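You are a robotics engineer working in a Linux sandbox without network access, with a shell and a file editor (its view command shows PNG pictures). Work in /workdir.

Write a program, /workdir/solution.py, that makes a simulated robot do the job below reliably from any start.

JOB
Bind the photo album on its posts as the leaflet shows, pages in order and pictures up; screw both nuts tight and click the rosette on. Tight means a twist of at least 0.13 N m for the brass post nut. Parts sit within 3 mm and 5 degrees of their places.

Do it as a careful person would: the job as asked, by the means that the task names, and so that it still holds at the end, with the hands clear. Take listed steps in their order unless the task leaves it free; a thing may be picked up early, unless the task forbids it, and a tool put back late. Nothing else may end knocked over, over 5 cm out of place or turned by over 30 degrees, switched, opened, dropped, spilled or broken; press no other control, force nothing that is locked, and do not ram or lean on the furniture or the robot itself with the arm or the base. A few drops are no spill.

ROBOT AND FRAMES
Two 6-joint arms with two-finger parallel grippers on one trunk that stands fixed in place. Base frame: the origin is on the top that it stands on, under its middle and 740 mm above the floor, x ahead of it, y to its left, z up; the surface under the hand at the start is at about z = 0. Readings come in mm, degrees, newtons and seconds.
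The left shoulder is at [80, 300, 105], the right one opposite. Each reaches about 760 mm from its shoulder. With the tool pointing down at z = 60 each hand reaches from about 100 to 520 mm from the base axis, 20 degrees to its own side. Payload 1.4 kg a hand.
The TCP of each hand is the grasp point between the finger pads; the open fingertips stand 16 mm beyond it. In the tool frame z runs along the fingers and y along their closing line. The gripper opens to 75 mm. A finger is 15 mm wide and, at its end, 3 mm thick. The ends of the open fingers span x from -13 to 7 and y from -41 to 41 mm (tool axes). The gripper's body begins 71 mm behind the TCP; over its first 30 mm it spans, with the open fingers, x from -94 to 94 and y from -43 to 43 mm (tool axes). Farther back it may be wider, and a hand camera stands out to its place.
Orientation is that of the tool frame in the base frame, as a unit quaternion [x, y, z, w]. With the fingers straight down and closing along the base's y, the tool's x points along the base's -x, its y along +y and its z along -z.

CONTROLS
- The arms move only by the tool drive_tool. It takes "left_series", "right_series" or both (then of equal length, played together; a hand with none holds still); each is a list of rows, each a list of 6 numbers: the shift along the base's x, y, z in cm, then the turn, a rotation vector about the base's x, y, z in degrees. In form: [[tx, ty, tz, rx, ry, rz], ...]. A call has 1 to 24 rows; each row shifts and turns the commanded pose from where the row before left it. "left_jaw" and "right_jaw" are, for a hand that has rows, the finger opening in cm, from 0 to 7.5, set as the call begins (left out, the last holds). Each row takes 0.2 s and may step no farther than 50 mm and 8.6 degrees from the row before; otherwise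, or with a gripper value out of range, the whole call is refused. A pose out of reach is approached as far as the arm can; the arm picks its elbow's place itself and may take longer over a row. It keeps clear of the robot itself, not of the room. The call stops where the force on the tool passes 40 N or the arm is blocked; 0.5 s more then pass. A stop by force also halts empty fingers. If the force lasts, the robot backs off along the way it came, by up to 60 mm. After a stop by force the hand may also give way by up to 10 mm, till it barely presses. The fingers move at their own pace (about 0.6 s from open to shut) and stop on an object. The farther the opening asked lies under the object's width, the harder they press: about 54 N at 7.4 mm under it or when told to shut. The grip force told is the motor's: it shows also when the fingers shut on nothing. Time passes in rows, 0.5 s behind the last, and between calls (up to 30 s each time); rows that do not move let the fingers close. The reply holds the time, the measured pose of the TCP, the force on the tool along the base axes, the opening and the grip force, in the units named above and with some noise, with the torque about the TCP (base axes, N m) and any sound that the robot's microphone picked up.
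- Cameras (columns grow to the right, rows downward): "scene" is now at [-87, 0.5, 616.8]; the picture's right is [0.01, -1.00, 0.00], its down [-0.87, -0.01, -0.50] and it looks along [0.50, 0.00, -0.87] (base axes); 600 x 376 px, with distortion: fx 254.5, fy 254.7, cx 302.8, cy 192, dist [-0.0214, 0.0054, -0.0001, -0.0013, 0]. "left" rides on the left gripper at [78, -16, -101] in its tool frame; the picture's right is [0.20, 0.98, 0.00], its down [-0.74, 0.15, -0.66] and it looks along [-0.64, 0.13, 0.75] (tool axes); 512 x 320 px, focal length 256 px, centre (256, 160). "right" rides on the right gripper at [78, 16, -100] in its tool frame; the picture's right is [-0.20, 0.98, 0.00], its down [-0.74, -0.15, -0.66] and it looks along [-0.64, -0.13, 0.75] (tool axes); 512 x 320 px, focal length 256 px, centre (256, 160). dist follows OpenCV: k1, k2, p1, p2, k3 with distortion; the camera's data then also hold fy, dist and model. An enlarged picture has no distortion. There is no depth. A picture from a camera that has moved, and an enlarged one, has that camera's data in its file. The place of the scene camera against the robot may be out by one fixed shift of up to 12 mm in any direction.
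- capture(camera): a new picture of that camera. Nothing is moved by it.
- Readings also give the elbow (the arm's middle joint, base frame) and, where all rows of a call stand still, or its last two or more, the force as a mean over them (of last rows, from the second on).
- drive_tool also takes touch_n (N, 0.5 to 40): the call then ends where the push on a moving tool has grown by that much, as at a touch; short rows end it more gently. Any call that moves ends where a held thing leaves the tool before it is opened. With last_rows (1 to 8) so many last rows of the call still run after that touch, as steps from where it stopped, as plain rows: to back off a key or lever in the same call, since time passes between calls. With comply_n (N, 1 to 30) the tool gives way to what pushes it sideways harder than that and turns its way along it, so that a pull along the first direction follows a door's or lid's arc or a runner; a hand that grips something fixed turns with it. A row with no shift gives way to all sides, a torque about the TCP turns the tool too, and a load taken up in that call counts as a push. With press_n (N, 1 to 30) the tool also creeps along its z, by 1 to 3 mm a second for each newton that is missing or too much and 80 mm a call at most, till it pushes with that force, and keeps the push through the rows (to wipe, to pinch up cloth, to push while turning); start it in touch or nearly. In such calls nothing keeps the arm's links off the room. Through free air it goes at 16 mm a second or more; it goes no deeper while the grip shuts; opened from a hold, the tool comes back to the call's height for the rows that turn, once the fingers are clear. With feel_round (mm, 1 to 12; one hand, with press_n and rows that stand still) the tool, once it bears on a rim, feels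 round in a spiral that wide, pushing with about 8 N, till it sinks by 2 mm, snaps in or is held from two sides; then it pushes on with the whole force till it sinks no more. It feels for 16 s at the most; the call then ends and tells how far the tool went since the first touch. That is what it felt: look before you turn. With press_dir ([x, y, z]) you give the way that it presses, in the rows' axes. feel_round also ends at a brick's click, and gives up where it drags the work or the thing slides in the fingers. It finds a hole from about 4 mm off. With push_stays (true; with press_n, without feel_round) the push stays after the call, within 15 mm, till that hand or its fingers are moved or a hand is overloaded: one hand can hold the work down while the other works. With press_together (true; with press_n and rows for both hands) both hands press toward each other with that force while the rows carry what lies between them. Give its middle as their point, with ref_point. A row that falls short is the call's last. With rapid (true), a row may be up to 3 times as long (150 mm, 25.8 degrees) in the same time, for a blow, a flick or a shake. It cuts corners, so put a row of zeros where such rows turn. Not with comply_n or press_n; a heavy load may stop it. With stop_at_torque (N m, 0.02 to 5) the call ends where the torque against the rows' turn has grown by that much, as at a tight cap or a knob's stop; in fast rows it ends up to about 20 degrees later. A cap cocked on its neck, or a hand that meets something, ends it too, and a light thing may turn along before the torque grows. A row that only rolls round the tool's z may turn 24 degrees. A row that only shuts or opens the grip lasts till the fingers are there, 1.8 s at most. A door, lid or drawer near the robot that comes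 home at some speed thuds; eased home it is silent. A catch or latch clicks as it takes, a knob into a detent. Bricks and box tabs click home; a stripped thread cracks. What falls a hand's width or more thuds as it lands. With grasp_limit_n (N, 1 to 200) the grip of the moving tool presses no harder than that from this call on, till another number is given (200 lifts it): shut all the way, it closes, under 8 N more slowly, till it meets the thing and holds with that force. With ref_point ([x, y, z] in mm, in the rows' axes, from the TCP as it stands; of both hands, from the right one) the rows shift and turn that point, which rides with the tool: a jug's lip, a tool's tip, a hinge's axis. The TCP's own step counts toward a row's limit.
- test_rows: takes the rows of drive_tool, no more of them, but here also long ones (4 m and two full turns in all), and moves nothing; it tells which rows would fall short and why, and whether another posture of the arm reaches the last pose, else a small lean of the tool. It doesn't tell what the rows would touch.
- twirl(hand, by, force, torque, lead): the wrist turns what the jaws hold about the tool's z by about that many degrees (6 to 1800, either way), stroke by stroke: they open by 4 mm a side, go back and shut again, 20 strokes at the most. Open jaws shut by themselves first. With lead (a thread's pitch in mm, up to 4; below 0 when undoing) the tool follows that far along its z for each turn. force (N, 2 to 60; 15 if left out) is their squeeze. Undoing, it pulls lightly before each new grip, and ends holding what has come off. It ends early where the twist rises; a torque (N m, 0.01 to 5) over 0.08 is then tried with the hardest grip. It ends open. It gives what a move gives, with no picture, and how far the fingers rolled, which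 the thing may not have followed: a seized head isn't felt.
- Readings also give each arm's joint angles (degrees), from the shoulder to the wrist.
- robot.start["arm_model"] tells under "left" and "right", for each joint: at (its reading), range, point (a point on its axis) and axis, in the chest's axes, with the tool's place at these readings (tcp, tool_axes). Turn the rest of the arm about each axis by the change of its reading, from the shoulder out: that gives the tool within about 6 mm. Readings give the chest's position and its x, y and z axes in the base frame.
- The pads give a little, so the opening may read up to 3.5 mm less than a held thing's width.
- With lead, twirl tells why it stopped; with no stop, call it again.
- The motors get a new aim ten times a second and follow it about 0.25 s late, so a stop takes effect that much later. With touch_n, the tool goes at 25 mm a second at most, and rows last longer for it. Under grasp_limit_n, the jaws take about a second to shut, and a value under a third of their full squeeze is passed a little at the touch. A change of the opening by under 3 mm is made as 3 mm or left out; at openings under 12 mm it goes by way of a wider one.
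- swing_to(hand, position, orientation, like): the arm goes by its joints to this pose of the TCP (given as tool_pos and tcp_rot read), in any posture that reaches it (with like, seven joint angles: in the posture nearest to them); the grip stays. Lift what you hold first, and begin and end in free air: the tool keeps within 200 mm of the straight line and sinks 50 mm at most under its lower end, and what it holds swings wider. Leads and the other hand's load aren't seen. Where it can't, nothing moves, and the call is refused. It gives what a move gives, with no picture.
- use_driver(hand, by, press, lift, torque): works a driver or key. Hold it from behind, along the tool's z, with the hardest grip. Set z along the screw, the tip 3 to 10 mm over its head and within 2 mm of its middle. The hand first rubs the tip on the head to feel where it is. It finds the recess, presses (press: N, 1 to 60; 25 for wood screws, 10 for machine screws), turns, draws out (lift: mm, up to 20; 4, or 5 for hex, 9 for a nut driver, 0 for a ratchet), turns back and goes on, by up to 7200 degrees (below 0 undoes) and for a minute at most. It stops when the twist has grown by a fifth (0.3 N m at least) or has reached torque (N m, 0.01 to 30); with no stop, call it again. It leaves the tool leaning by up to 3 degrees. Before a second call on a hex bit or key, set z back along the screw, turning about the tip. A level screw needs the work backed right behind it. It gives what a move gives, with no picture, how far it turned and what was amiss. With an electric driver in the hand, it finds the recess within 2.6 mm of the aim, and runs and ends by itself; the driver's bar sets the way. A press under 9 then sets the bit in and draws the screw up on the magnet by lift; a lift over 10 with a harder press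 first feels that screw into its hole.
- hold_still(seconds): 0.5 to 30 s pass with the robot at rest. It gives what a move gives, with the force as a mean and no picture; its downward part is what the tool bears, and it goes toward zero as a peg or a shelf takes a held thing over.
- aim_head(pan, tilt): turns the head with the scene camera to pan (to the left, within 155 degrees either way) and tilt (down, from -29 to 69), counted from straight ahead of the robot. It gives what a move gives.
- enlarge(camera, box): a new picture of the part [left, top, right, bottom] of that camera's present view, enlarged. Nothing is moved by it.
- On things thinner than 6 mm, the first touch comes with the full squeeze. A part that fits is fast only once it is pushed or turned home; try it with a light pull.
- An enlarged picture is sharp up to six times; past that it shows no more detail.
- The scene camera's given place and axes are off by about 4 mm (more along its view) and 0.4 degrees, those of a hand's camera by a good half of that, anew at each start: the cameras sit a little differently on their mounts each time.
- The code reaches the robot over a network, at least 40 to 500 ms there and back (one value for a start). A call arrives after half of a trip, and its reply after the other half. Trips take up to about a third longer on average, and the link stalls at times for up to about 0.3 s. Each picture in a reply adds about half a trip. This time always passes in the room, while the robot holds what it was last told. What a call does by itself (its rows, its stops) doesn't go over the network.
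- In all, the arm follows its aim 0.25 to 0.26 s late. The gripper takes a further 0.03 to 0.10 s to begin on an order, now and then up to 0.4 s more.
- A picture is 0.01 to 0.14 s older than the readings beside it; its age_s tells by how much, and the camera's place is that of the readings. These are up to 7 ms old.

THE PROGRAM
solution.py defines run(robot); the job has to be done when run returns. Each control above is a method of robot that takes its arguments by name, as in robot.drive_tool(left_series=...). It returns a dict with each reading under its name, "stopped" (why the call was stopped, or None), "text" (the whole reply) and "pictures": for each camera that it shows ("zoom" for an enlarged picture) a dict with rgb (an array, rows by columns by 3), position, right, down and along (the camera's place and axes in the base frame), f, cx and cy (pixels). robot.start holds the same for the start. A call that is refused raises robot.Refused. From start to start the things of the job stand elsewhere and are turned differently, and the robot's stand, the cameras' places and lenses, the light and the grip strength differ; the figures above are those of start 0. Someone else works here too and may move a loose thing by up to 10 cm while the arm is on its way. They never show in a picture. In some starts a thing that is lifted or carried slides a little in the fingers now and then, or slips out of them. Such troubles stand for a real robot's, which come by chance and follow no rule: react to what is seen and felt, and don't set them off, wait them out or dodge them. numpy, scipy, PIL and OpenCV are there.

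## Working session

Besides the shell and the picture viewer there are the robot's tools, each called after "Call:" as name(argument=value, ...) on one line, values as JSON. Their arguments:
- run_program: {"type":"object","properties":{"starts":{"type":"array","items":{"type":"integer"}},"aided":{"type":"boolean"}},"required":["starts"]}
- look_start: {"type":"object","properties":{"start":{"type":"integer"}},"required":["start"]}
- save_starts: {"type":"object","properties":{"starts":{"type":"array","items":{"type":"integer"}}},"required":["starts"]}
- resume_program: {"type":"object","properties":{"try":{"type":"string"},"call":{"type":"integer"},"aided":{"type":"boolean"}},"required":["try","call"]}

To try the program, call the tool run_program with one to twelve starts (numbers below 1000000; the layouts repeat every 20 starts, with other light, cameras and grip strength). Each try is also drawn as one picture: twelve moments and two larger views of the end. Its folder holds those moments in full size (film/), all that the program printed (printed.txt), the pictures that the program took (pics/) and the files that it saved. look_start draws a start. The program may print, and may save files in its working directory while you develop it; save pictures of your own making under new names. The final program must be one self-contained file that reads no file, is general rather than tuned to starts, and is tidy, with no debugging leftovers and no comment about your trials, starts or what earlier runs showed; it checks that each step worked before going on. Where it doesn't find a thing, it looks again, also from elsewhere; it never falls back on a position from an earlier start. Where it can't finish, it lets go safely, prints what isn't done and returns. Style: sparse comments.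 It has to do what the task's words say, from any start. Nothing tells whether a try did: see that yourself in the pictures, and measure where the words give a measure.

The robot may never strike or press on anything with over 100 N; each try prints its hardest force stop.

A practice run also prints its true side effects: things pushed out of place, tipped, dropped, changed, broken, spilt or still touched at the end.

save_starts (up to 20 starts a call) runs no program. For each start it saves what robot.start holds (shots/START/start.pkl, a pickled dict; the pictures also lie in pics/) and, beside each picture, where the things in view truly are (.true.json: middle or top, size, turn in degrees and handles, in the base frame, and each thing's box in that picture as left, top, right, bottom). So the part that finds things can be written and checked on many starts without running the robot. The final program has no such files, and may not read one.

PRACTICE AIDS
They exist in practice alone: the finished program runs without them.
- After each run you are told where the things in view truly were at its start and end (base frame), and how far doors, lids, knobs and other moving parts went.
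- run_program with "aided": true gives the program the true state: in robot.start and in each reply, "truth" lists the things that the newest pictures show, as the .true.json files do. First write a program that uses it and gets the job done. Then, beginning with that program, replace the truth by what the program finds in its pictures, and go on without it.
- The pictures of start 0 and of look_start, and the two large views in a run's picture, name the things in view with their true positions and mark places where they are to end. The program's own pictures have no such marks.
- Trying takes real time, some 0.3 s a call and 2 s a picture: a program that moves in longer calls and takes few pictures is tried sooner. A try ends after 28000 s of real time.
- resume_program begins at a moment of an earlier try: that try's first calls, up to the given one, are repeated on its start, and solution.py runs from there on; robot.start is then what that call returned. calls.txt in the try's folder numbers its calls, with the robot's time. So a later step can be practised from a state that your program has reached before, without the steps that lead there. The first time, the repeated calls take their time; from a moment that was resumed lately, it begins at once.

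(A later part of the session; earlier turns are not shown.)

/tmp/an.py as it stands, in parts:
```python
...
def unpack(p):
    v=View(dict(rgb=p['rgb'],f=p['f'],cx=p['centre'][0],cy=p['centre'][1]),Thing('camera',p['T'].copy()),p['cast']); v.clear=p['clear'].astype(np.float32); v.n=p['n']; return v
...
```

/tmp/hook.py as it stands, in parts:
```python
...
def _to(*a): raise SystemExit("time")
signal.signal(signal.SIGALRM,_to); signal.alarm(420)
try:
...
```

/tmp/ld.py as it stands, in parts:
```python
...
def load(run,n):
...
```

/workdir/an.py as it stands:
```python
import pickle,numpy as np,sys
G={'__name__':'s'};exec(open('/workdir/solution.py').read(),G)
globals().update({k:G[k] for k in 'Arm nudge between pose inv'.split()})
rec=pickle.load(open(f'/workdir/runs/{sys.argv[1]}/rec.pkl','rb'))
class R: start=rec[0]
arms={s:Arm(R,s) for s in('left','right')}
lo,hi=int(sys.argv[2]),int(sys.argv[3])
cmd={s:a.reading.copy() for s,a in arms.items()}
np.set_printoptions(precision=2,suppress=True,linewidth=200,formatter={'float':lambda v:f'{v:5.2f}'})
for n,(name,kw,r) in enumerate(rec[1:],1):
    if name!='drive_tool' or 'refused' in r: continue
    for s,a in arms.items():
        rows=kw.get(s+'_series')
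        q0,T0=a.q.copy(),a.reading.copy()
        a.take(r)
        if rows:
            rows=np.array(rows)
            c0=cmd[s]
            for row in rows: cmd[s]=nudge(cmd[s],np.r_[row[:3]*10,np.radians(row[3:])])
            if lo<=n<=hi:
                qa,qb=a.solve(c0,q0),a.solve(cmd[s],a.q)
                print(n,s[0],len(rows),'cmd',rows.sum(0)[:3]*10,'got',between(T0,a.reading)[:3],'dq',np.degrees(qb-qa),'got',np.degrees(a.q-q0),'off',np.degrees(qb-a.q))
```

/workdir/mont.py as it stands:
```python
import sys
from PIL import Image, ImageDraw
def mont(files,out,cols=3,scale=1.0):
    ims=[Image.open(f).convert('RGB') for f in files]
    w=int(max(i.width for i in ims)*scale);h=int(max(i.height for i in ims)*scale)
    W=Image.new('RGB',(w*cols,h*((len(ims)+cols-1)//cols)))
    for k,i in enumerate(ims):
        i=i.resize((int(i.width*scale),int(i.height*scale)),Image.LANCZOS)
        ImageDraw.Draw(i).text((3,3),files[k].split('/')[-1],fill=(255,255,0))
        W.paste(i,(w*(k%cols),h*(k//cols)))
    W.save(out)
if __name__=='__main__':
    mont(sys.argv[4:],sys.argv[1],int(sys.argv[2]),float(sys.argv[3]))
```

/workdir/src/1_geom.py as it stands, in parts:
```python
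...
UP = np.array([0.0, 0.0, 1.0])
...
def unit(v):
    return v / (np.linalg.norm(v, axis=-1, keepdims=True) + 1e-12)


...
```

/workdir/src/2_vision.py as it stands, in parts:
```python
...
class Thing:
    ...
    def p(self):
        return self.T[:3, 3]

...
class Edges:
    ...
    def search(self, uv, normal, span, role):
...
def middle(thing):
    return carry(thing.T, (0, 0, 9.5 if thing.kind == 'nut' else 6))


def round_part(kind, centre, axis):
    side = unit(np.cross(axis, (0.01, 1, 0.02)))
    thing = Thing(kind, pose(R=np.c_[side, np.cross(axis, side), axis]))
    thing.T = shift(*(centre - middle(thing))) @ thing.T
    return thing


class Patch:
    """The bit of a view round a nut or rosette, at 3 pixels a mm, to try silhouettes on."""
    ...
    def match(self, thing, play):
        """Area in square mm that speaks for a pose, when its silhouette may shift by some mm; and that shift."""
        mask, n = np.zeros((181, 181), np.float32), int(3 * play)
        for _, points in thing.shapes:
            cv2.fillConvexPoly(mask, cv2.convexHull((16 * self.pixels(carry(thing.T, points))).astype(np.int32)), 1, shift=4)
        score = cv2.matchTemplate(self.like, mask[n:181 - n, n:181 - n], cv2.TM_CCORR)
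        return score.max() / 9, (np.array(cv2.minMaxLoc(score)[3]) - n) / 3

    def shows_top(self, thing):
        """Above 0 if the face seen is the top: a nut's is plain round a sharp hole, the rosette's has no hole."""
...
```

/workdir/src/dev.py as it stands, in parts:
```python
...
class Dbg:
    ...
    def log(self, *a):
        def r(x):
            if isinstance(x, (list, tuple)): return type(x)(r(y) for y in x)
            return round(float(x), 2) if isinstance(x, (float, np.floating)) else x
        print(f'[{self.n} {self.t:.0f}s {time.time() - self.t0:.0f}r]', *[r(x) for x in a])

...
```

```bash
cd /workdir; for r in runs/053_*; do echo "$r: $(grep -hE '^Trouble|^While' $r/log.txt | sort | uniq -c)"; done; n=$(grep -n "plan rosette" runs/053_start112/log.txt | head -1 | cut -d: -f1); tail -n +$n runs/053_start112/log.txt | grep -E '^\[|^Trouble' | grep -vE 'axis|locate|cam ' | cut -c1-230 | head -70
```

```text
runs/053_start100: 
runs/053_start103: 
runs/053_start106: 
runs/053_start108: 
runs/053_start109: 
runs/053_start111:       1 Trouble with the cover part: the cover part slipped out of the fingers.
runs/053_start112:       3 Trouble with the rosette: no rosette is to be seen.
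      2 Trouble with the rosette: the rosette has not clicked on.
      1 Trouble with the rosette: the rosette is not seen in the fingers.
runs/053_start113: 
runs/053_start114:       1 Trouble with the first nut: the nut was not got into the fingers.
runs/053_start115: 
runs/053_start116: 
runs/053_start119: 
[836 1055s 1645r] plan rosette [198.3  190.45  15.  ] [-0. -0.  1.] left (-39.57, 0, 0) 0 None 7 True
[838 1059s 1649r]    round rosette [199.26 190.48  10.26] [-0.  0.  1.] (60, 1.0) 310.23
[840 1063s 1655r]    round rosette [199.41 191.37  12.2 ] [-0.  0.  1.] (56, 0.95) 290.68
[842 1069s 1659r] at grip [-0.34 -0.17  2.12 -0.07 -0.55 -0.31] [ 2.4 -2.1 13.7]
[843 1070s 1664r] gripped rosette 27.4 [ 0.8  0.4 11.1]
[846 1073s 1668r] holds 27.4 [-0.95  0.2  14.  ] [-0.52  0.84  0.77 -0.66 -1.16 -0.05] (27, 0.59)
[846 1073s 1668r] SAVED 846
[853 1082s 1676r] posts [356.85  95.46   9.  ] 0.2 [(0, 0.0), (0, 0.0)] top [ 2.35  1.05 38.46  0.07  0.69 -0.45] [(299, 0.95), (293, 0.98)]
[856 1085s 1679r]    anchor [ 1.5  -0.68 -0.43  0.07  0.03 -0.15] (213, 0.98)
[857 1085s 1680r]    track [ 1.32 -1.77 -1.42 -0.01 -0.03  0.  ] (17, 0.35) (16, 0.24) in hand [-2.29  1.95 15.41] miss [ 2.33 -2.79 17.36] lean 2.04 [-2.8  3.6 -2. ]
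[859 1086s 1681r]    anchor [0.17 0.01 0.05 0.05 0.06 0.01] (213, 0.99)
[860 1086s 1682r]    track [ 1.41 -1.67 -1.59 -0.01 -0.02  0.  ] (18, 0.38) (18, 0.28) in hand [-2.17  2.01 15.58] miss [ 2.52 -2.71 17.2 ] lean 2.07 [-2.1  2.9 -1.1]
[862 1089s 1684r]    anchor [ 0.07  0.73 -0.64  0.04  0.07  0.09] (211, 0.95)
[863 1089s 1684r]    track [-0.02 -0.41 -0.28 -0.01 -0.02  0.  ] (16, 0.38) (17, 0.29) in hand [-2.57  2.11 15.85] miss [-0.9   0.54  0.11] lean 2.22 [ 2.5 -2.9  0.9]
[865 1090s 1686r]    anchor [ 0.32  0.29 -0.01 -0.    0.07  0.09] (214, 0.95)
[866 1090s 1687r]    track [ 0.08 -0.    0.01 -0.   -0.02  0.  ] (13, 0.3) (20, 0.35) in hand [-2.55  2.19 15.84] miss [0.24 0.33 2.41] lean 1.75 [ 1.8 -2.6  1.2]
[868 1092s 1689r]    anchor [-0.01  0.05  0.12  0.01  0.07 -0.01] (209, 0.95)
[869 1092s 1691r]    track [-0.04 -0.14 -0.03 -0.01 -0.01  0.  ] (13, 0.31) (18, 0.31) in hand [-2.7   2.18 15.87] miss [ 0.38  0.07 -0.91] lean 1.74 [ 2.7 -1.7  2.4]
[871 1094s 1695r]    anchor [-0.03 -1.23  0.5  -0.    0.03 -0.15] (208, 0.94)
[872 1094s 1696r]    track [ 0.06 -0.06 -0.17 -0.   -0.02  0.  ] (14, 0.31) (22, 0.38) in hand [-2.74  2.26 16.05] miss [ 0.44  0.25 -1.03] lean 1.34 [ 2.3 -2.2  7.7]
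[874 1096s 1700r]    anchor [ 0.01 -0.06  1.07  0.05  0.01 -0.05] (209, 0.94)
[875 1096s 1701r]    track [-0.04 -0.02 -0.07 -0.01 -0.   -0.  ] (13, 0.29) (19, 0.33) in hand [-2.78  2.22 16.12] miss [ 0.56  0.81 -1.07] lean 1.03 [ 1.5 -2.4 12.9]
[877 1097s 1705r]    anchor [ 0.18  0.21 -0.57  0.06  0.01  0.  ] (214, 0.96)
[878 1097s 1706r]    track [ 0.15  0.03  0.08 -0.01  0.    0.01] (13, 0.29) (23, 0.39) in hand [-2.71  2.36 16.04] miss [ 0.92  1.2  -1.02] lean 1.49 [-1.9  2.1  1.8]
[880 1099s 1709r]    anchor [-0.21 -0.41 -0.61 -0.05  0.02 -0.02] (208, 0.94)
[881 1099s 1710r]    track [-0.13  0.16  0.13 -0.01 -0.02  0.01] (15, 0.35) (19, 0.33) in hand [-2.59  2.2  15.91] miss [-0.71 -2.13  0.19] lean 2.61 [-2.4  1.5 -0.7]
[883 1101s 1712r]    anchor [ 0.37  0.45 -0.35 -0.02  0.03  0.15] (211, 0.96)
[884 1101s 1712r]    track [ 0.04  0.02 -0.02 -0.   -0.01  0.01] (13, 0.29) (20, 0.34) in hand [-2.56  2.23 15.93] miss [ 0.02 -1.2   0.57] lean 2.19 [ 1.9 -1.7  0.6]
[886 1103s 1714r]    anchor [-0.31  0.09 -0.1  -0.02  0.05  0.03] (209, 0.96)
[887 1103s 1715r]    track [ 0.06 -0.07  0.16  0.   -0.01  0.  ] (13, 0.3) (19, 0.33) in hand [-2.61  2.3  15.77] miss [-0.72  0.03  2.72] lean 2.02 [ 3.4 -1.4  0.9]
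[889 1104s 1717r]    anchor [ 0.42  0.43  0.34 -0.04  0.01  0.03] (210, 0.96)
[890 1104s 1717r]    track [-0.06  0.08 -0.21 -0.   -0.02  0.  ] (12, 0.27) (17, 0.3) in hand [-2.55  2.23 15.99] miss [-0.75  1.17 -0.43] lean 1.73 [0.1 0.6 1.1]
[892 1106s 1719r]    anchor [ 0.27  0.28 -0.   -0.02  0.02  0.05] (209, 0.95)
[893 1106s 1720r]    track [ 0.17 -0.07 -0.03 -0.01 -0.01 -0.01] (12, 0.27) (21, 0.36) in hand [-2.58  2.41 16.01] miss [ 0.64 -0.18  0.54] lean 1.68 [-0.9  1.5 -1.3]
[895 1108s 1722r]    anchor [-0.31  0.16  0.02  0.01  0.04 -0.01] (212, 0.95)
[896 1108s 1723r]    track [-0.22 -0.06 -0.04 -0.   -0.02  0.  ] (13, 0.3) (20, 0.35) in hand [-2.69  2.2  16.05] miss [-0.01  0.25 -1.04] lean 1.64 [ 1.1 -2.4  4.1]
[898 1110s 1729r]    anchor [ 0.12 -1.13  0.77  0.13 -0.   -0.32] (208, 0.95)
[899 1110s 1730r]    track [ 0.16 -0.17 -0.05 -0.    0.    0.  ] (13, 0.29) (19, 0.33) in hand [-2.82  2.41 16.1 ] miss [ 0.2   0.32 -1.15] lean 1.09 [0.1 0.1 7.6]
[901 1111s 1735r]    anchor [ 0.16 -0.22  0.66  0.   -0.01 -0.01] (213, 0.97)
[902 1111s 1736r]    track [-0.06 -0.05 -0.   -0.   -0.01  0.  ] (13, 0.29) (19, 0.33) in hand [-2.88  2.36 16.1 ] miss [ 0.42  0.96 -1.02] lean 1.16 [ 0.5 -3.  14.7]
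[904 1113s 1741r]    anchor [ 0.13 -0.25  0.4  -0.04 -0.03 -0.  ] (211, 0.95)
[905 1113s 1743r]    track [ 0.27 -0.18 -1.01 -0.01 -0.02  0.  ] (17, 0.37) (23, 0.4) in hand [-2.99  2.65 17.11] miss [ 0.89  1.   -2.66] lean 1.2 [-1.7 -2.5 15.8]
[907 1115s 1748r]    anchor [-0.43  0.29 -0.78  0.06 -0.   -0.02] (212, 0.95)
[908 1115s 1749r]    track [-0.2  -0.61 -0.91 -0.01  0.    0.  ] (24, 0.53) (13, 0.22) in hand [-3.63  2.63 18.01] miss [ 0.02 -0.62 -5.3 ] lean 1.82 [-3.6  1.4  4.8]
[910 1117s 1754r]    anchor [ 0.03 -0.01  0.02 -0.   -0.01 -0.01] (210, 0.95)
[911 1117s 1756r]    track [-0.35 -0.59 -1.05 -0.02  0.    0.  ] (23, 0.51) (13, 0.22) in hand [-3.65  2.48 18.15] miss [-0.14 -0.48 -5.44] lean 1.82 [-3.1  0.9  5.4]
[913 1118s 1761r]    anchor [ 0.03  0.05 -0.02 -0.   -0.   -0.  ] (209, 0.95)
[914 1118s 1762r]    track [ 0.03 -1.   -0.59 -0.02 -0.02 -0.  ] (19, 0.42) (13, 0.22) in hand [-3.95  2.95 17.69] miss [ 0.24 -0.81 -5.01] lean 1.82 [-2.   1.6  5.6]
Trouble with the rosette: the rosette is not seen in the fingers.
[915 1120s 1766r] TROUBLE  line 1922, in work
[922 1134s 1781r] SAVED 922
[928 1144s 1788r] posts [359.21  96.52   9.  ] -0.25 [(0, 0.0), (0, 0.0)] top [ 0.67  0.33 37.89  0.03  0.63  0.07] [(300, 0.95), (268, 0.91)]
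[929 1144s 1788r]    slid [-0.   -0.05  0.  ] (247, 0.96)
[929 1144s 1788r] depth [-1.08  0.28 -2.36] (34, 0.44) [32, 34, 34, 10] []
[931 1147s 1789r]    anchor [ 1.71 -0.42 -1.23  0.08 -0.01 -0.14] (263, 0.83)
[934 1151s 1798r] gripped rosette 26.9 [-1.1  2.1  0.1]
[935 1152s 1803r] press [352.42  98.79  70.6 ] 179.66 [ 3.7 -2.6  4.4]
[936 1154s 1809r] press [352.3   99.01  70.14] 179.51 [ 2.9 -3.7  8.3]
[937 1155s 1815r] press [352.54  99.54  69.48] 179.29 [ 2.1 -3.5 12.3]
[938 1156s 1821r] press [352.73  99.97  69.08] 179.27 [-0.8 -0.7 12.7]
[939 1157s 1827r] press [352.85 100.06  68.79] 179.28 [ 1.  -4.4 17. ]
[940 1158s 1832r] press [352.41  99.94  68.4 ] 178.99 [ 0.7 -4.5 19.7]
[941 1160s 1838r] press [352.22 100.17  67.81] 179.03 [-0.6 -3.8 23. ]
[942 1161s 1844r] press [351.   101.35  66.4 ] 178.96 [-0.9 -4.6 24. ]
[943 1162s 1851r] press [351.01 101.59  66.01] 179.05 [-0.1 -5.1 26.6]
[944 1163s 1858r] press [350.7  101.49  64.62] 178.84 [ 0.  -5.  28.5]
[945 1165s 1866r] press [350.38 101.77  62.81] 178.84 [-0.7 -4.6 29.5]
[946 1166s 1872r] press [350.39 101.94  62.04] 178.85 [-2.8 -3.2 30.7]
[947 1167s 1878r] press [350.08 101.91  61.64] 178.61 [ 1.1 -5.6 36. ]
[951 1172s 1899r]    slid [0.02 0.73 0.01] (190, 0.9)
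```

```bash
cd /workdir; grep -E "rosette" runs/053_start112/log.txt | grep -E '^\[' | cut -c1-200 | head -30; cat /tmp/pics.py; python3 /tmp/pics.py 053_start112 838 840 846 856 857 871 872 908 929 951
```

```text
[24 11s 44r]    round rosette [201.48 192.42   8.05] [-0. -0.  1.] (50, 0.93) 295.63
[836 1055s 1645r] plan rosette [198.3  190.45  15.  ] [-0. -0.  1.] left (-39.57, 0, 0) 0 None 7 True
[838 1059s 1649r]    round rosette [199.26 190.48  10.26] [-0.  0.  1.] (60, 1.0) 310.23
[840 1063s 1655r]    round rosette [199.41 191.37  12.2 ] [-0.  0.  1.] (56, 0.95) 290.68
[843 1070s 1664r] gripped rosette 27.4 [ 0.8  0.4 11.1]
[934 1151s 1798r] gripped rosette 26.9 [-1.1  2.1  0.1]
[970 1202s 1920r] gripped rosette 27.4 [ 2.5 -2.2  3.4]
import pickle,sys,cv2,os
run=sys.argv[1]; c=pickle.load(open(f'/workdir/runs/{run}/rec.pkl','rb'))
out=[]
for n in map(int,sys.argv[2:]):
    for k,p in (c[n][2].get('pictures') or {}).items():
        f=f'/tmp/p_{n}.png'; cv2.imwrite(f,cv2.imdecode(p['rgb'],1)[...,::-1]); out.append(f)
os.system(f'python3 /workdir/mont.py /tmp/m.png {min(3,len(out))} 1.0 '+' '.join(out))
```

View /tmp/m.png

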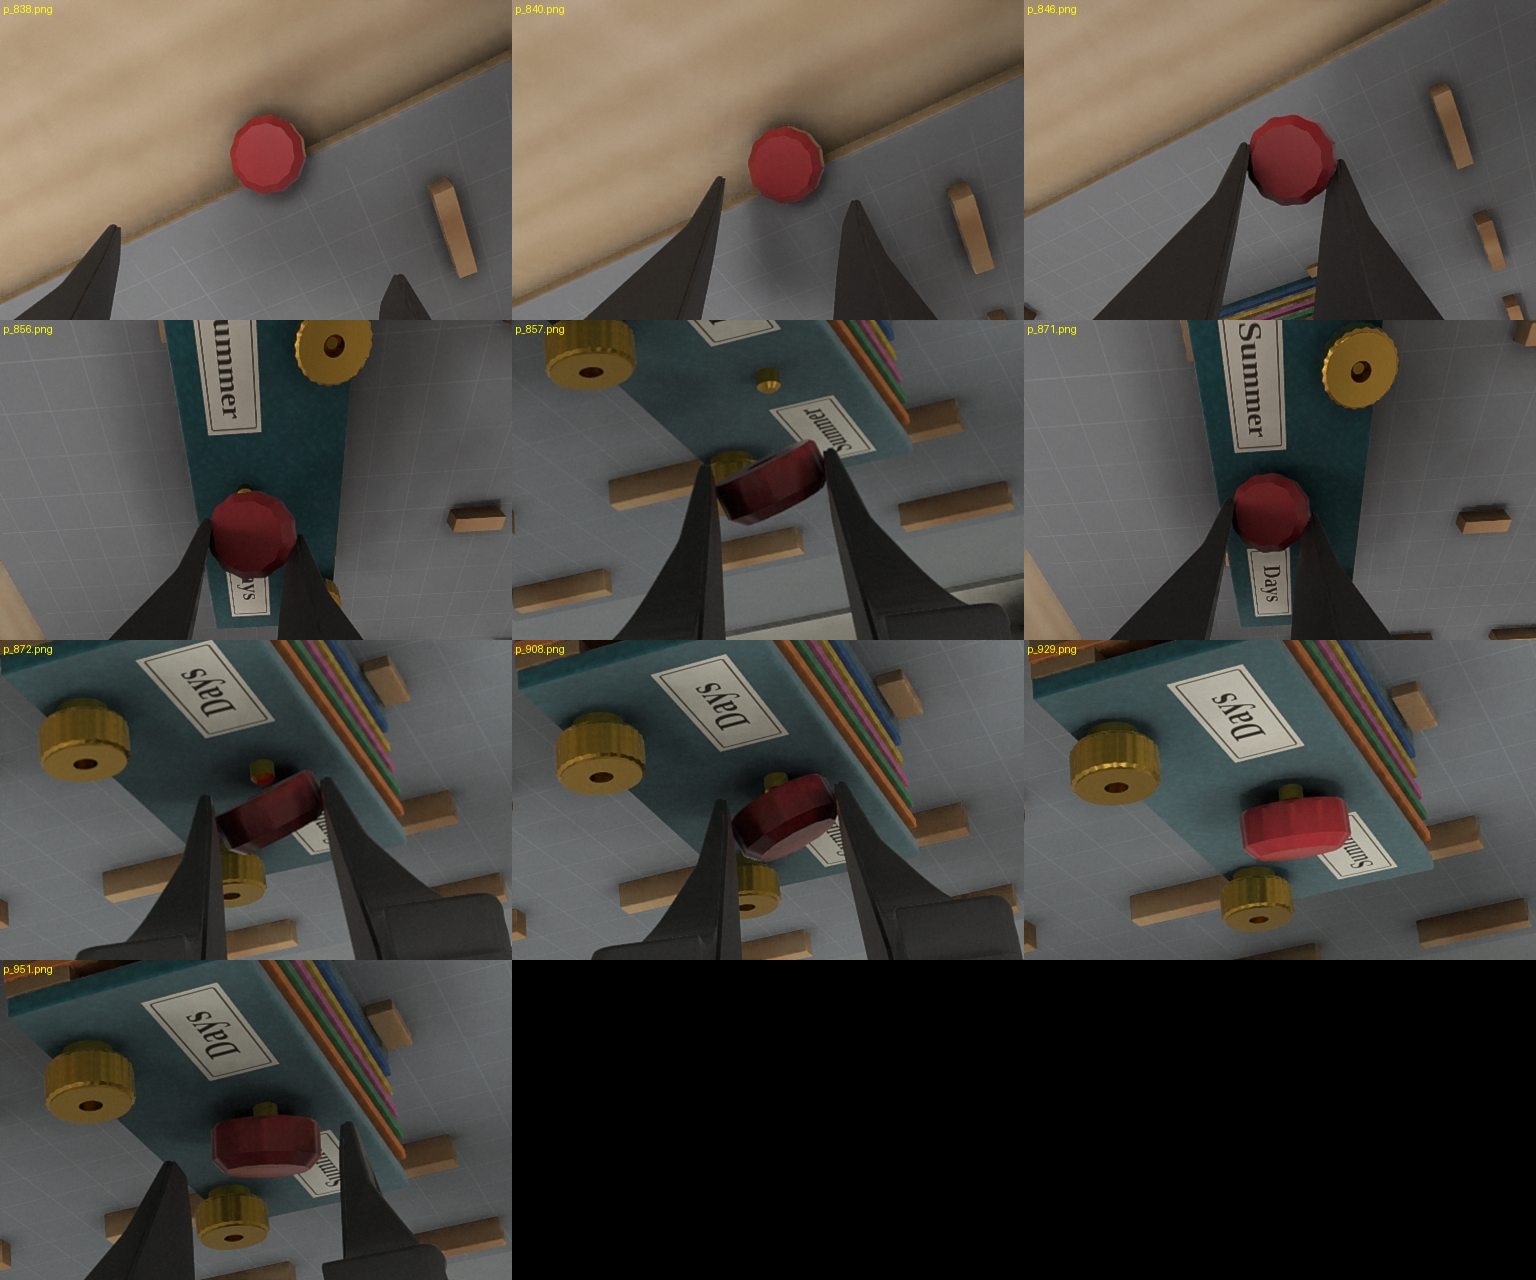

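```bash
cd /workdir; grep -E "\] (plan|gripped nut|holds|set down|at grip|short)|^Trouble|stopped|STOP" runs/053_start114/log.txt | awk '/plan nut/{f=1} f' | cut -c1-190 | head -90
```

```text
[638 737s 1050r] plan nut [163.61 288.33   4.5 ] [-0. -0. -1.] left (np.int64(30), 0, 0) 0 0 7 (array([221.8 , 135.09,  28.  ]), 240.0)
[646 762s 1072r] plan nut [162.77 288.8    4.87] [-0.  0.  1.] left (np.int64(30), 0, 0) 2.13 0 7 (array([221.63,  35.09,  31.13]), 240.0)
[663 800s 1105r] plan nut [162.9  289.05   5.05] [-0. -0. -1.] left (np.int64(90), 30, 0) 0 -50 7 (array([256.13, 198.64,  26.11]), 270.0)
[704 808s 1140r] plan nut [160.77 288.2    5.05] [-0.  0.  1.] left (np.int64(45), 12, 0) 2.21 12 7 (array([221.27,  34.01,  32.04]), 30.0)
[728 864s 1175r] plan nut [161.67 288.96   3.61] [-0.  0. -1.] left (np.int64(90), 30, 0) 0.74 -50 7 (array([256.13, 199.36,  26.22]), 270.0)
[769 873s 1210r] plan nut [160.42 287.72   4.59] [-0.  0.  1.] left (np.int64(45), 12, 0) 2.67 12 7 (array([221.27,  34.01,  32.5 ]), 30.0)
[801 925s 1247r] plan nut [162.15 289.47   1.14] [-0.  0. -1.] left (np.int64(75), 22, 0) 2.24 -52 7 True
[803 925s 1248r] plan nut [162.15 289.47   1.14] [-0.  0. -1.] left (np.int64(285), 22, 0) 2.24 -52 7 True
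[807 925s 1250r] plan nut [162.15 289.47   1.14] [-0.  0. -1.] left (np.int64(60), 22, 0) 2.24 -52 7 True
[810 925s 1251r] plan nut [162.15 289.47   1.14] [-0.  0. -1.] left (np.int64(45), 22, 0) 2.24 -52 7 True
[827 925s 1257r] plan nut [162.15 289.47   1.14] [-0.  0. -1.] left (np.int64(45), 0, 0) 1.86 0 7 (array([256.8 , 135.03,  29.86]), 240.0)
[835 946s 1272r] plan nut [162.81 289.43   4.03] [-0.  0.  1.] left (np.int64(30), 0, 0) 2.97 0 7 (array([221.63,  35.09,  31.97]), 240.0)
[855 980s 1303r] plan nut [162.68 288.96   5.29] [-0. -0. -1.] left (np.int64(90), 30, 0) 0 -50 7 (array([256.13, 198.64,  26.11]), 270.0)
[897 989s 1339r] plan nut [160.62 287.72   5.56] [-0.  0.  1.] left (np.int64(45), 12, 0) 1.69 12 7 (array([221.27,  34.01,  31.52]), 30.0)
[923 1043s 1374r] plan nut [161.65 289.05   2.85] [-0. -0. -1.] left (np.int64(270), 22, 0) 0.11 -50 7 (array([256.13, 198.3 ,  26.91]), 270.0)
[965 1054s 1412r] plan nut [161.9  289.58   6.72] [0. 0. 1.] left (np.int64(45), 12, 0) 0.53 12 7 (array([255.74,  83.34,  30.36]), 240.0)
[982 1112s 1447r] plan nut [161.32 288.78   4.35] [ 0.  0. -1.] left (np.int64(90), 30, 0) 0 -50 7 (array([256.13, 198.64,  26.08]), 270.0)
[1023 1120s 1483r] plan nut [160.36 287.89   4.73] [-0. -0.  1.] left (np.int64(45), 12, 0) 2.53 12 7 (array([221.27,  34.01,  32.36]), 30.0)
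Trouble with the first nut: the nut was not got into the fingers.
[1062 1162s 1526r] plan nut [161.84 289.23   1.84] [-0. -0. -1.] left (np.int64(270), 30, 0) 2.5 -50 7 (array([256.13, 201.1 ,  26.52]), 270.0)
[1071 1191s 1562r] plan nut [162.28 290.18   9.81] [ 0. -0.  1.] left (np.int64(45), 0, 0) 0 None 7 True
[1091 1239s 1598r] plan nut [163.16 288.73   5.43] [-0. -0. -1.] left (np.int64(90), 30, 0) 0 -50 7 (array([256.13, 198.64,  26.11]), 270.0)
[1132 1247s 1636r] plan nut [160.11 287.79   5.04] [-0.  0.  1.] left (np.int64(45), 12, 0) 2.22 12 7 (array([221.27,  34.01,  32.05]), 30.0)
[1160 1301s 1672r] plan nut [161.76 289.15   1.91] [-0. -0. -1.] left (np.int64(270), 22, 0) 1.05 -50 7 (array([256.13, 199.19,  27.21]), 270.0)
[1202 1313s 1713r] plan nut [161.89 289.34   7.02] [0. 0. 1.] left (np.int64(45), 12, 0) 0.23 12 7 (array([255.74,  83.34,  30.06]), 240.0)
[1208 1356s 1725r]    reply left stopped in row 4 (left hand): the force on the tool passed its limit at 44 N (the readings are from after the stop); the commanded pose is now the measured o
[1208 1356s 1725r] short left 10.21 0.61 [ 3.3  1.8 13.1]
[1208 1356s 1725r] at grip [ 0.76 -0.44 10.27 -0.45  0.4   0.02] [ 3.3  1.8 13.1]
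[1209 1358s 1726r] gripped nut 20.0 [-0.5  0.9  0.9]
[1212 1361s 1730r] holds 20.0 [-5.6   1.42 21.53] [-0.66  1.26  0.19 -1.09  0.63  0.09] (28, 0.34)
[1219 1374s 1747r] set down [ 1.04 -1.5  -0.3   0.17 -0.32 -0.03] [ 0.1 -1.5  5.4]
[1227 1386s 1777r] plan nut [260.62  84.4   13.5 ] [-0. -0. -1.] right (np.int64(60), -48, 0) 0 36 7 True
[1228 1386s 1777r] plan nut [260.62  84.4   13.5 ] [-0. -0. -1.] right (np.int64(45), -48, 0) 0 36 7 True
[1229 1386s 1777r] plan nut [260.62  84.4   13.5 ] [-0. -0. -1.] right (np.int64(75), -48, 0) 0 36 7 True
[1230 1386s 1778r] plan nut [260.62  84.4   13.5 ] [-0. -0. -1.] right (np.int64(30), -48, 0) 0 36 7 True
[1231 1386s 1778r] plan nut [260.62  84.4   13.5 ] [-0. -0. -1.] right (np.int64(90), -48, 0) 0 36 7 True
[1232 1386s 1779r] plan nut [260.62  84.4   13.5 ] [-0. -0. -1.] left (np.int64(15), -48, 0) 0 36 7 True
[1233 1386s 1779r] plan nut [260.62  84.4   13.5 ] [-0. -0. -1.] right (np.int64(15), -48, 0) 0 36 7 True
[1234 1386s 1780r] plan nut [260.62  84.4   13.5 ] [-0. -0. -1.] right (np.int64(105), -48, 0) 0 36 7 True
[1235 1386s 1780r] plan nut [260.62  84.4   13.5 ] [-0. -0. -1.] left (np.int64(0), -48, 0) 0 36 7 True
[1236 1386s 1780r] plan nut [260.62  84.4   13.5 ] [-0. -0. -1.] right (np.int64(0), -48, 0) 0 36 7 True
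[1237 1386s 1781r] plan nut [260.62  84.4   13.5 ] [-0. -0. -1.] left (np.int64(345), -48, 0) 0 36 7 True
[1238 1386s 1781r] plan nut [260.62  84.4   13.5 ] [-0. -0. -1.] left (np.int64(330), -48, 0) 0 36 7 True
[1240 1386s 1783r] plan nut [260.62  84.4   13.5 ] [-0. -0. -1.] left (np.int64(210), 30, 0) 0 -50 7 (array([256.13, 198.64,  26.1 ]), 270.0)
[1250 1416s 1807r] at grip [ 1.02  0.86  1.19  0.28 -0.24 -0.02] [-3.4 -0.7  8.7]
[1251 1418s 1816r] gripped nut 20.0 [-4.   1.8  8. ]
[1254 1421s 1823r] holds 19.8 [-7.36  0.49 15.09] [-0.47 -0.78  0.42 -0.08 -0.4   0.05] (25, 0.42)
[1260 1432s 1834r] set down [ 0.21 -0.42 -0.62 -0.38  0.   -0.18] [-0.8  2.3  4.9]
[1268 1441s 1849r] plan nut [253.69 184.19  19.24] [-0. -1.  0.] right (90.0, -48, 0) 0 34 7 (array([258.48,  29.23,  29.99]), 300.0)
[1274 1456s 1857r] at grip [ 0.22  0.73 -0.57  0.03  0.06 -0.15] [ 0.  -0.5  1.1]
[1275 1458s 1862r] gripped nut 19.3 [-2.2 -2.9  0. ]
[1278 1461s 1868r] holds 19.3 [-0.43 -0.26 10.5 ] [ 0.3  -1.08 -0.61 -0.65  0.05 -0.22] (49, 0.58)
[1284 1473s 1882r] set down [-0.09  2.44  0.53  0.51  0.49 -0.17] [-1.  -2.4  2.2]
[1292 1484s 1909r] plan nut [257.9   35.56  18.5 ] [0. 0. 1.] left (np.int64(210), 0, 0) 0 None 7 True
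[1299 1504s 1918r] at grip [-0.74 -0.14 -0.3  -0.14 -0.08  0.23] [0.2 1.5 1.3]
[1300 1506s 1920r] gripped nut 19.3 [-0.3  2.4  0. ]
[1303 1509s 1924r] holds 19.3 [-1.98  0.48  9.49] [-0.69 -0.89  0.31  0.2   0.41 -0.03] (26, 0.36)
[1383 1665s 2314r] wind 0.1 stopped in row 7 (left hand): the torque grew by the amount  -26.36 [-4.58 -1.14  1.23] 19.6 [ 4.5 -2.   2.5] -0.08
[1396 1685s 2359r] wind 0.28 stopped in row 4 (left hand): the torque grew by the amount  27.82 [-0.2  -2.43  1.29] 19.3 [-0.4  0.1 -0.7] -0.06
[1402 1692s 2373r] wind 0.28 stopped in row 4 (left hand): the torque grew by the amount  29.79 [ 1.41 -1.65 -0.13] 19.1 [ 1.8 -0.1 -0.7] 0.02
[1407 1702s 2387r] plan nut [246.17 230.56  18.5 ] [0. 0. 1.] left (np.int64(0), 0, 0) 0 None 7 True
[1413 1712s 2393r] at grip [ 0.03 -0.68 -0.57  0.04  0.02 -0.11] [-1.4  0.9  1. ]
[1414 1714s 2396r] gripped nut 20.0 [ 0.5 -0.1  3.1]
[1417 1717s 2400r] holds 20.0 [-1.04  0.5   8.7 ] [-0.35  0.49  0.74 -0.09  0.07  0.13] (36, 0.44)
[1502 1876s 2666r] wind 0.1 stopped in row 8 (left hand): the torque grew by the amount  -25.33 [-3.86 -0.4   1.09] 19.8 [-1.6  0.2 -0.1] -0.1
[1515 1897s 2708r] wind 0.28 stopped in row 7 (left hand): the torque grew by the amount  37.73 [ 0.3  -0.64  0.23] 19.3 [3.1 0.  1.6] -0.07
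[1521 1905s 2722r] wind 0.28 stopped in row 7 (left hand): the torque grew by the amount  36.03 [0.65 0.42 0.83] 19.1 [ 1.8 -1.   0.3] 0.01
[1526 1914s 2730r] plan rosette [111.13 104.17   6.  ] [ 0. -0.  1.] left (224.42, 0, 0) 0 None 7 True
[1534 1929s 2738r] at grip [ 0.05  0.06  1.37  0.08 -0.07  0.16] [-1.1 -3.2 13.3]
[1538 1934s 2744r] holds 26.9 [-1.62  0.29 13.05] [ 0.18 -0.24  1.24 -0.92  0.85 -0.21] (33, 0.77)
```

```bash
cd /workdir; cat > /tmp/stops.py <<'E'
import pickle,sys,glob
for d in sorted(glob.glob(f'/workdir/runs/{sys.argv[1]}*')):
    c=pickle.load(open(d+'/rec.pkl','rb'))
    for n,x in enumerate(c[1:],1):
        s=x[2].get('stopped')
        if s and 'torque' not in s and 'touch' not in s: print(d[-8:],n,x[0],[k for k in x[1]],s[:110])
        h=x[2].get('heard')
        if h and 'snap' not in str(h): print(d[-8:],n,'heard',h)
E
python3 /tmp/stops.py 053
```

```text
start103 886 drive_tool ['left_series', 'grasp_limit_n', 'left_jaw'] stopped in row 1 (left hand): the force on the tool passed its limit at 40 N (the readings are from after the 
start111 600 drive_tool ['left_series'] stopped in row 4 (left hand): the held thing left the tool; the commanded pose is now the measured one
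start114 1208 drive_tool ['left_series'] stopped in row 4 (left hand): the force on the tool passed its limit at 44 N (the readings are from after the 
```

```bash
cd /workdir; grep -E "\] +(axis|round)" runs/053_start114/log.txt | awk -F'[[ ]' '$2<710' | cut -c1-150 | tail -32; python3 - <<'E'
import pickle,cv2,numpy as np,re
c=pickle.load(open('/workdir/runs/053_start114/rec.pkl','rb'))
ns=[int(m) for m in re.findall(r'\[(\d+) [^\]]*\]    round nut \[1[56]',open('/workdir/runs/053_start114/log.txt').read())]
print(ns)
E
```

```text
[21 12s 33r]    axis [-0.5  -0.55  0.67] [159.73 162.94 153.29]
[21 12s 34r]    axis [-0.5  -0.55  0.67] [161.7  164.41 154.77]
[21 12s 34r]    round nut [161.22 285.69  10.45] [-0. -0. -1.] (39, 0.58) 158.23
[22 12s 35r]    axis [-0.71  0.23  0.67] [198.11 182.45 178.22]
[22 12s 35r]    axis [-0.72  0.19  0.67] [198.04 182.19 178.35]
[22 12s 35r]    round nut [248.46 232.05  14.34] [0. 0. 1.] (57, 0.7) 184.85
[23 12s 36r]    axis [-0.93 -0.36  0.  ] [283.02 273.42 210.01 208.24]
[23 12s 36r]    axis [-0.84 -0.54  0.  ] [287.88 278.65 211.26 209.82]
[23 12s 36r]    round rosette [110.25 103.77   8.77] [ 0. -0.  1.] (38, 0.63) 274.27
[640 762s 1052r]    axis [-0.5  -0.55  0.67] [181.79 180.77 173.45]
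[640 762s 1052r]    axis [-0.5  -0.55  0.67] [182.41 180.84 174.11]
[640 762s 1052r]    round nut [162.77 288.8    4.87] [-0.  0.  1.] (60, 0.44) 192.61
[648 778s 1074r]    axis [-0.55 -0.5   0.67] [185.9  182.97 177.6 ]
[648 778s 1074r]    axis [-0.58 -0.47  0.67] [186.92 184.27 178.46]
[648 778s 1074r]    round nut [162.69 289.75   4.31] [-0.  0.  1.] (55, 0.43) 190.81
[650 781s 1077r]    axis [-0.58 -0.47  0.67] [181.39 182.17 175.2 ]
[650 781s 1077r]    axis [-0.58 -0.47  0.67] [178.51 178.94 171.88]
[650 781s 1077r]    round nut [162.9  289.05   5.05] [-0. -0. -1.] (39, 0.53) 162.65
[665 808s 1107r]    axis [ 0.3  -0.68  0.67] [176.62 174.22 168.79]
[665 808s 1108r]    axis [ 0.23 -0.71  0.67] [178.15 175.59 169.78]
[665 808s 1108r]    round nut [160.77 288.2    5.05] [-0.  0.  1.] (52, 0.49) 169.68
[707 841s 1144r]    axis [ 0.23 -0.71  0.67] [177.61 174.43 168.98]
[707 841s 1145r]    axis [ 0.23 -0.71  0.67] [178.68 175.33 170.12]
[707 841s 1145r]    round nut [160.59 288.95   4.38] [-0.  0.  1.] (52, 0.5) 182.97
[709 844s 1147r]    axis [ 0.15 -0.73  0.67] [175.82 174.9  168.37]
[709 844s 1148r]    axis [ 0.12 -0.73  0.67] [179.82 179.88 172.53]
[709 844s 1148r]    round nut [161.67 288.96   3.61] [-0.  0. -1.] (38, 0.52) 181.55
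[21, 640, 648, 650, 665, 707, 709, 730, 771, 773, 829, 837, 839, 857, 899, 901, 925, 967, 969, 984, 1025, 1027, 1064, 1073, 1075, 1093, 1134, 1136, 1162, 1204, 1206]
```

```bash
mkdir -p /tmp/w1; cd /tmp/w1; sed -i 's/signal.alarm(420)/signal.alarm(540)/' /tmp/hook.py; (python3 /tmp/hook.py 053_start114 & python3 /tmp/hook.py 053_start112; wait)
```

```text
053_start112 41 6
053_start114 27 42
```

```bash
cd /tmp; cat > c4.py <<'E'
from an import *
_,Rn=pickle.load(open('/tmp/hk/053_start114.pkl','rb'))
ims=[]
for r in Rn:
    if r['kind']!='nut' : continue
    v=unpack(r['view']); c=middle(Thing('nut',r['T'])); p=Patch(v,'nut',c)
    if v.n>1100 and v.n<1215: continue
    a=[p.match(round_part('nut',c,x),8)[0] for x in (UP,-UP)]
    top=p.shows_top(round_part('nut',c,UP)); f=unit(v.camera.p-c)[2]
    print(v.n,r['T'][:3,2].round(1),'facing %.2f up %.1f down %.1f top %.2f'%(f,*a,top))
    im=cv2.resize(np.clip(p.rgb[35:146,35:146][...,::-1]*1.3,0,255).astype('u1'),None,fx=1.6,fy=1.6,interpolation=cv2.INTER_CUBIC); cv2.putText(im,str(v.n),(1,12),0,0.45,(255,255,255),1); ims.append(im)
ims+=[ims[0]*0]*(-len(ims)%8); cv2.imwrite('/tmp/m.png',np.vstack([np.hstack(ims[k:k+8]) for k in range(0,len(ims),8)]))
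E
python3 c4.py
```

```text
640 [-0.  0.  1.] facing 0.96 up 191.9 down 191.3 top 0.88
648 [-0.  0.  1.] facing 0.96 up 189.9 down 190.1 top 0.88
650 [-0. -0. -1.] facing 0.88 up 162.8 down 162.4 top -1.88
665 [-0.  0.  1.] facing 0.96 up 169.3 down 169.3 top 0.80
707 [-0.  0.  1.] facing 0.97 up 182.5 down 182.3 top 1.26
709 [-0.  0. -1.] facing 0.95 up 174.6 down 174.6 top -0.57
730 [-0.  0.  1.] facing 0.96 up 171.3 down 170.7 top 0.36
771 [-0.  0.  1.] facing 0.97 up 180.7 down 181.1 top 1.38
773 [-0.  0. -1.] facing 0.95 up 178.1 down 178.3 top -1.10
829 [-0.  0.  1.] facing 0.95 up 191.9 down 192.7 top -0.06
837 [-0.  0.  1.] facing 0.96 up 191.8 down 192.8 top 0.63
839 [-0. -0. -1.] facing 0.87 up 162.7 down 162.3 top -1.90
857 [-0.  0.  1.] facing 0.96 up 169.1 down 168.6 top 0.75
899 [-0.  0.  1.] facing 0.97 up 180.5 down 181.1 top 1.16
901 [-0. -0. -1.] facing 0.95 up 176.5 down 176.5 top -0.56
925 [0. 0. 1.] facing 0.98 up 168.7 down 168.8 top 1.51
967 [-0.  0.  1.] facing 0.97 up 180.7 down 181.1 top 1.24
969 [ 0.  0. -1.] facing 0.94 up 173.7 down 173.6 top -0.66
984 [-0. -0.  1.] facing 0.96 up 169.8 down 169.3 top 0.50
1025 [-0.  0.  1.] facing 0.97 up 180.2 down 180.8 top 1.40
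1027 [-0. -0. -1.] facing 0.95 up 177.7 down 177.6 top -0.79
1064 [ 0. -0.  1.] facing 0.99 up 138.5 down 138.6 top 1.48
1073 [-0.  0.  1.] facing 0.95 up 193.3 down 193.2 top 0.29
1075 [-0. -0. -1.] facing 0.87 up 159.8 down 159.2 top -1.92
1093 [-0.  0.  1.] facing 0.96 up 170.3 down 169.6 top 0.61
1226 [-0. -0. -1.] facing 0.86 up 174.5 down 175.4 top -1.08
1243 [-0.  0. -1.] facing 1.00 up 161.5 down 162.0 top 1.79
1245 [-0. -0. -1.] facing 1.00 up 164.0 down 165.2 top 1.81
1266 [-0. -1.  0.] facing 0.85 up 115.0 down 114.9 top -1.95
1271 [-0. -1. -0.] facing 0.28 up 153.7 down 152.9 top -2.96
1291 [0. 0. 1.] facing 0.87 up 183.2 down 183.6 top 4.10
1295 [-0. -0.  1.] facing 0.92 up 190.4 down 190.6 top 3.45
1297 [-0. -0.  1.] facing 0.86 up 185.4 down 185.5 top 2.80
1409 [0. 0. 1.] facing 0.92 up 187.3 down 186.9 top 3.06
1411 [0. 0. 1.] facing 0.88 up 181.5 down 180.9 top 1.47
```

View /tmp/m.png

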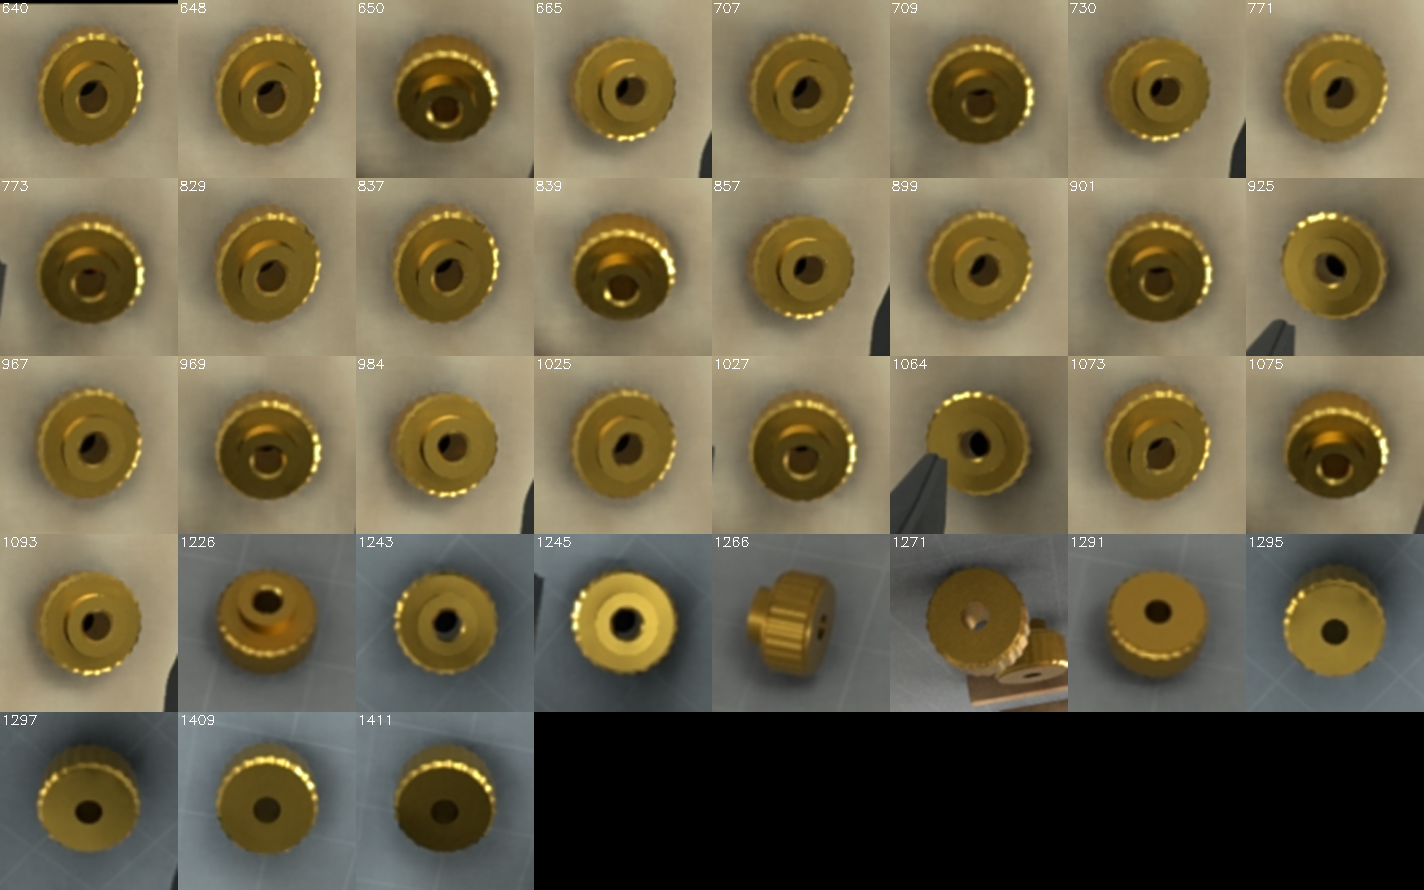

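```bash
cd /tmp/w1; sed -i 's/signal.alarm(540)/signal.alarm(280)/' /tmp/hook.py; ls /workdir/runs | grep -E "^05[01]" | tr '\n' ' '; nohup sh -c 'for s in 100 103 106 108 109 111 113 115 116 119; do echo 053_start$s; done | xargs -P2 -n1 python3 /tmp/hook.py' > /tmp/hook.out 2>&1 &
cd /workdir; grep -E "^\[8[789]" runs/053_start103/log.txt | cut -c1-170 | tail -22; ls /tmp/hk; ls runs/017_*/data.pkl
```

```text
050_start78 051_start78 [88 98s 111r]    track [ 0.06  0.39 -0.58  0.23  0.07 -0.04] [(275, 0.95), (250, 0.89)] sd [0.08 0.07 0.1  0.07 0.16 0.07]
[88 98s 111r] miss [ -0.55  -0.06 -11.39  -0.13  -0.07 -10.14] 0.79 [ 1.8 -2.3 -1.2] sent -56.0 floor -38.62 
[872 956s 1767r] regrip [-0.24  0.21 -0.2  -0.09 -0.22  0.32] 19.7 [ 1.  -0.8 -0.6]
[873 959s 1780r] wind 0.28 stopped in row 8 (left hand): the torque grew by the amount  25.71 [ 0.51 -0.86  0.69] 19.3 [ 3.5 -0.7  1.5] -0.03
[876 962s 1782r]    slid [-0.85  1.92  0.01] (143, 0.93)
[876 962s 1782r] depth [  0.12  -0.08 -10.8 ] (76, 0.72) [10, 17, 76, 76] []
[876 962s 1782r] SAVED 876
[879 969s 1790r] plan rosette [135.52 161.47   6.  ] [-0.  0.  1.] left (-48.57, 0, 0) 0 None 7 True
[881 972s 1792r]    axis [-1.   -0.05  0.  ] [295.52 285.66 208.29 204.61]
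[881 972s 1792r]    axis [-0.99  0.16  0.  ] [298.39 289.05 208.92 205.43]
[881 972s 1792r]    round rosette [136.77 160.37   4.5 ] [-0. -0.  1.] (47, 0.73) 294.35
[883 974s 1794r]    axis [-0.93  0.36  0.  ] [293.06 283.79 216.19 212.18]
[883 974s 1794r]    axis [-0.97  0.26  0.  ] [292.12 282.74 215.33 211.39]
[883 974s 1794r]    round rosette [136.53 161.4    4.12] [0. 0. 1.] (45, 0.76) 271.83
[885 977s 1796r] at grip [-0.53  0.33  1.45  0.01  0.15  0.03] [ 0.6 -1.2 16.7]
[886 978s 1797r]    reply left stopped in row 1 (left hand): the force on the tool passed its limit at 40 N (the readings are from after the stop); the commanded pose is 
[886 978s 1797r] gripped rosette 27.2 [-0.6 -0.4  2.9]
[889 981s 1799r] holds 29.1 [-1.33 -1.02 14.73] [-1.23 -0.16  0.24  0.06  0.04 -0.01] (0, 0.0)
[894 987s 1802r] set down [ 0.58  0.12 -0.9   0.    0.01  0.  ] [0.3 0.  1.3]
041_start40.pkl
041_start42.pkl
041_start45.pkl
041_start46.pkl
041_start47.pkl
041_start49.pkl
041_start52.pkl
041_start54.pkl
041_start57.pkl
042_start60.pkl
042_start63.pkl
042_start68.pkl
042_start70.pkl
042_start71.pkl
042_start72.pkl
042_start73.pkl
042_start75.pkl
042_start76.pkl
042_start78.pkl
042_start79.pkl
052_start80.pkl
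052_start81.pkl
052_start82.pkl
052_start84.pkl
052_start85.pkl
052_start87.pkl
052_start89.pkl
052_start90.pkl
052_start94.pkl
052_start97.pkl
052_start98.pkl
053_start112.pkl
053_start114.pkl
runs/017_start0/data.pkl
runs/017_start11/data.pkl
runs/017_start13/data.pkl
runs/017_start14/data.pkl
runs/017_start18/data.pkl
runs/017_start4/data.pkl
```

```bash
cd /workdir; grep -hE -A1 "\] at grip" runs/05[23]_*/log.txt | grep -v '^--' | paste - - | python3 -c "
import sys,re,numpy as np,collections
D=collections.defaultdict(list)
for l in sys.stdin:
    m=re.search(r'at grip \[(.*?)\] \[(.*?)\].*gripped (\w+) ([\d.]+) \[(.*?)\]',l)
    if m:
        k=m[3] if m[3] in('nut','rosette','spacer') else 'page'
        D[k].append((float(m[1].split()[2]),float(m[2].split()[2]),float(m[5].split()[2])))
for k,v in D.items():
    v=np.array(v); print(k,len(v),'dz',np.percentile(v[:,0],[5,50,95]),'F',np.percentile(v[:,1],[5,50,75,90,100]),'F after',np.percentile(v[:,2],[5,50,90,100]))
print(np.array(sorted(D['rosette'])).T)
"; grep -hE "\] holds 2[5-9]" runs/05[23]_*/log.txt | cut -c1-70 | awk '{print $5,$8,$9}' | tr '\n' ';'
```

```text
page 147 dz [-0.907 -0.28   0.97 ] F [-1.54  0.    0.7   1.3  19.  ] F after [-1.    0.1   2.08 10.4 ]
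spacer 116 dz [-1.1825 -0.24    1.1125] F [-1.4  0.   0.7  1.1  1.8] F after [-0.9   0.3   2.45  4.3 ]
nut 63 dz [-0.755 -0.16   0.625] F [-0.99  0.8   1.25  1.78 13.1 ] F after [-0.89  0.2   1.4   8.  ]
rosette 25 dz [-0.932  0.18   1.97 ] F [-0.16  1.6   6.   13.18 14.  ] F after [-0.56  2.4   8.44 12.6 ]
[[-0.97 -0.96 -0.82 -0.64 -0.56 -0.4  -0.39 -0.32 -0.2  -0.19 -0.16  0.09
   0.18  0.23  0.33  0.58  0.58  0.61  0.62  0.7   0.88  1.    1.37  2.12
   2.77]
 [ 0.5  -0.3   1.2   0.5  -0.9   0.4   3.5   1.1   0.6   4.7   2.1   3.3
   1.6   3.9   0.6   0.6   6.    0.6   1.4  14.    8.    6.1  13.3  13.7
  13.  ]
 [ 2.4   0.2  -0.6   0.8   0.6   3.7   1.8   1.4  -0.4   1.9   4.3   4.3
  -0.1   4.3  -1.    3.    6.1   0.5   0.   10.    4.2   5.3  12.6  11.1
   3.9 ]]
26.9 13.36] [;26.9 11.8 ];26.3 0.62 13.51];27.0 13.28] [;26.9 12.54] [-0.52;27.0 12.09] [-0.24;26.8 12.04] [-0.5;26.6 1.98 11.21];26.3 12.67] [;26.9 12.82] [;27.4 18.45] [-0.89;27.0 11.34] [-0.84;27.0 12.15] [;29.1 14.73] [-1.23;26.9 12.59] [-0.76;27.0 12.25] [;26.5 12. ];27.0 13.47] [;27.1 11.77] [-0.76;26.9 12.51] [-0.86;27.4 14. ];27.0 11.78] [-0.45;26.9 13.05] [;27.0 0.15 13.19];26.9 13.36] [-0.07;27.0 12.46] [-1.93;
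```

```bash
sleep 570; cat /tmp/hook.out
```

```text
053_start103 25 9
053_start100 34 14
053_start106 34 8
053_start109 33 6
053_start108 22 11
053_start111 27 8
053_start113 36 6
053_start115 46 6
053_start116 26 6
053_start119 23 6
```

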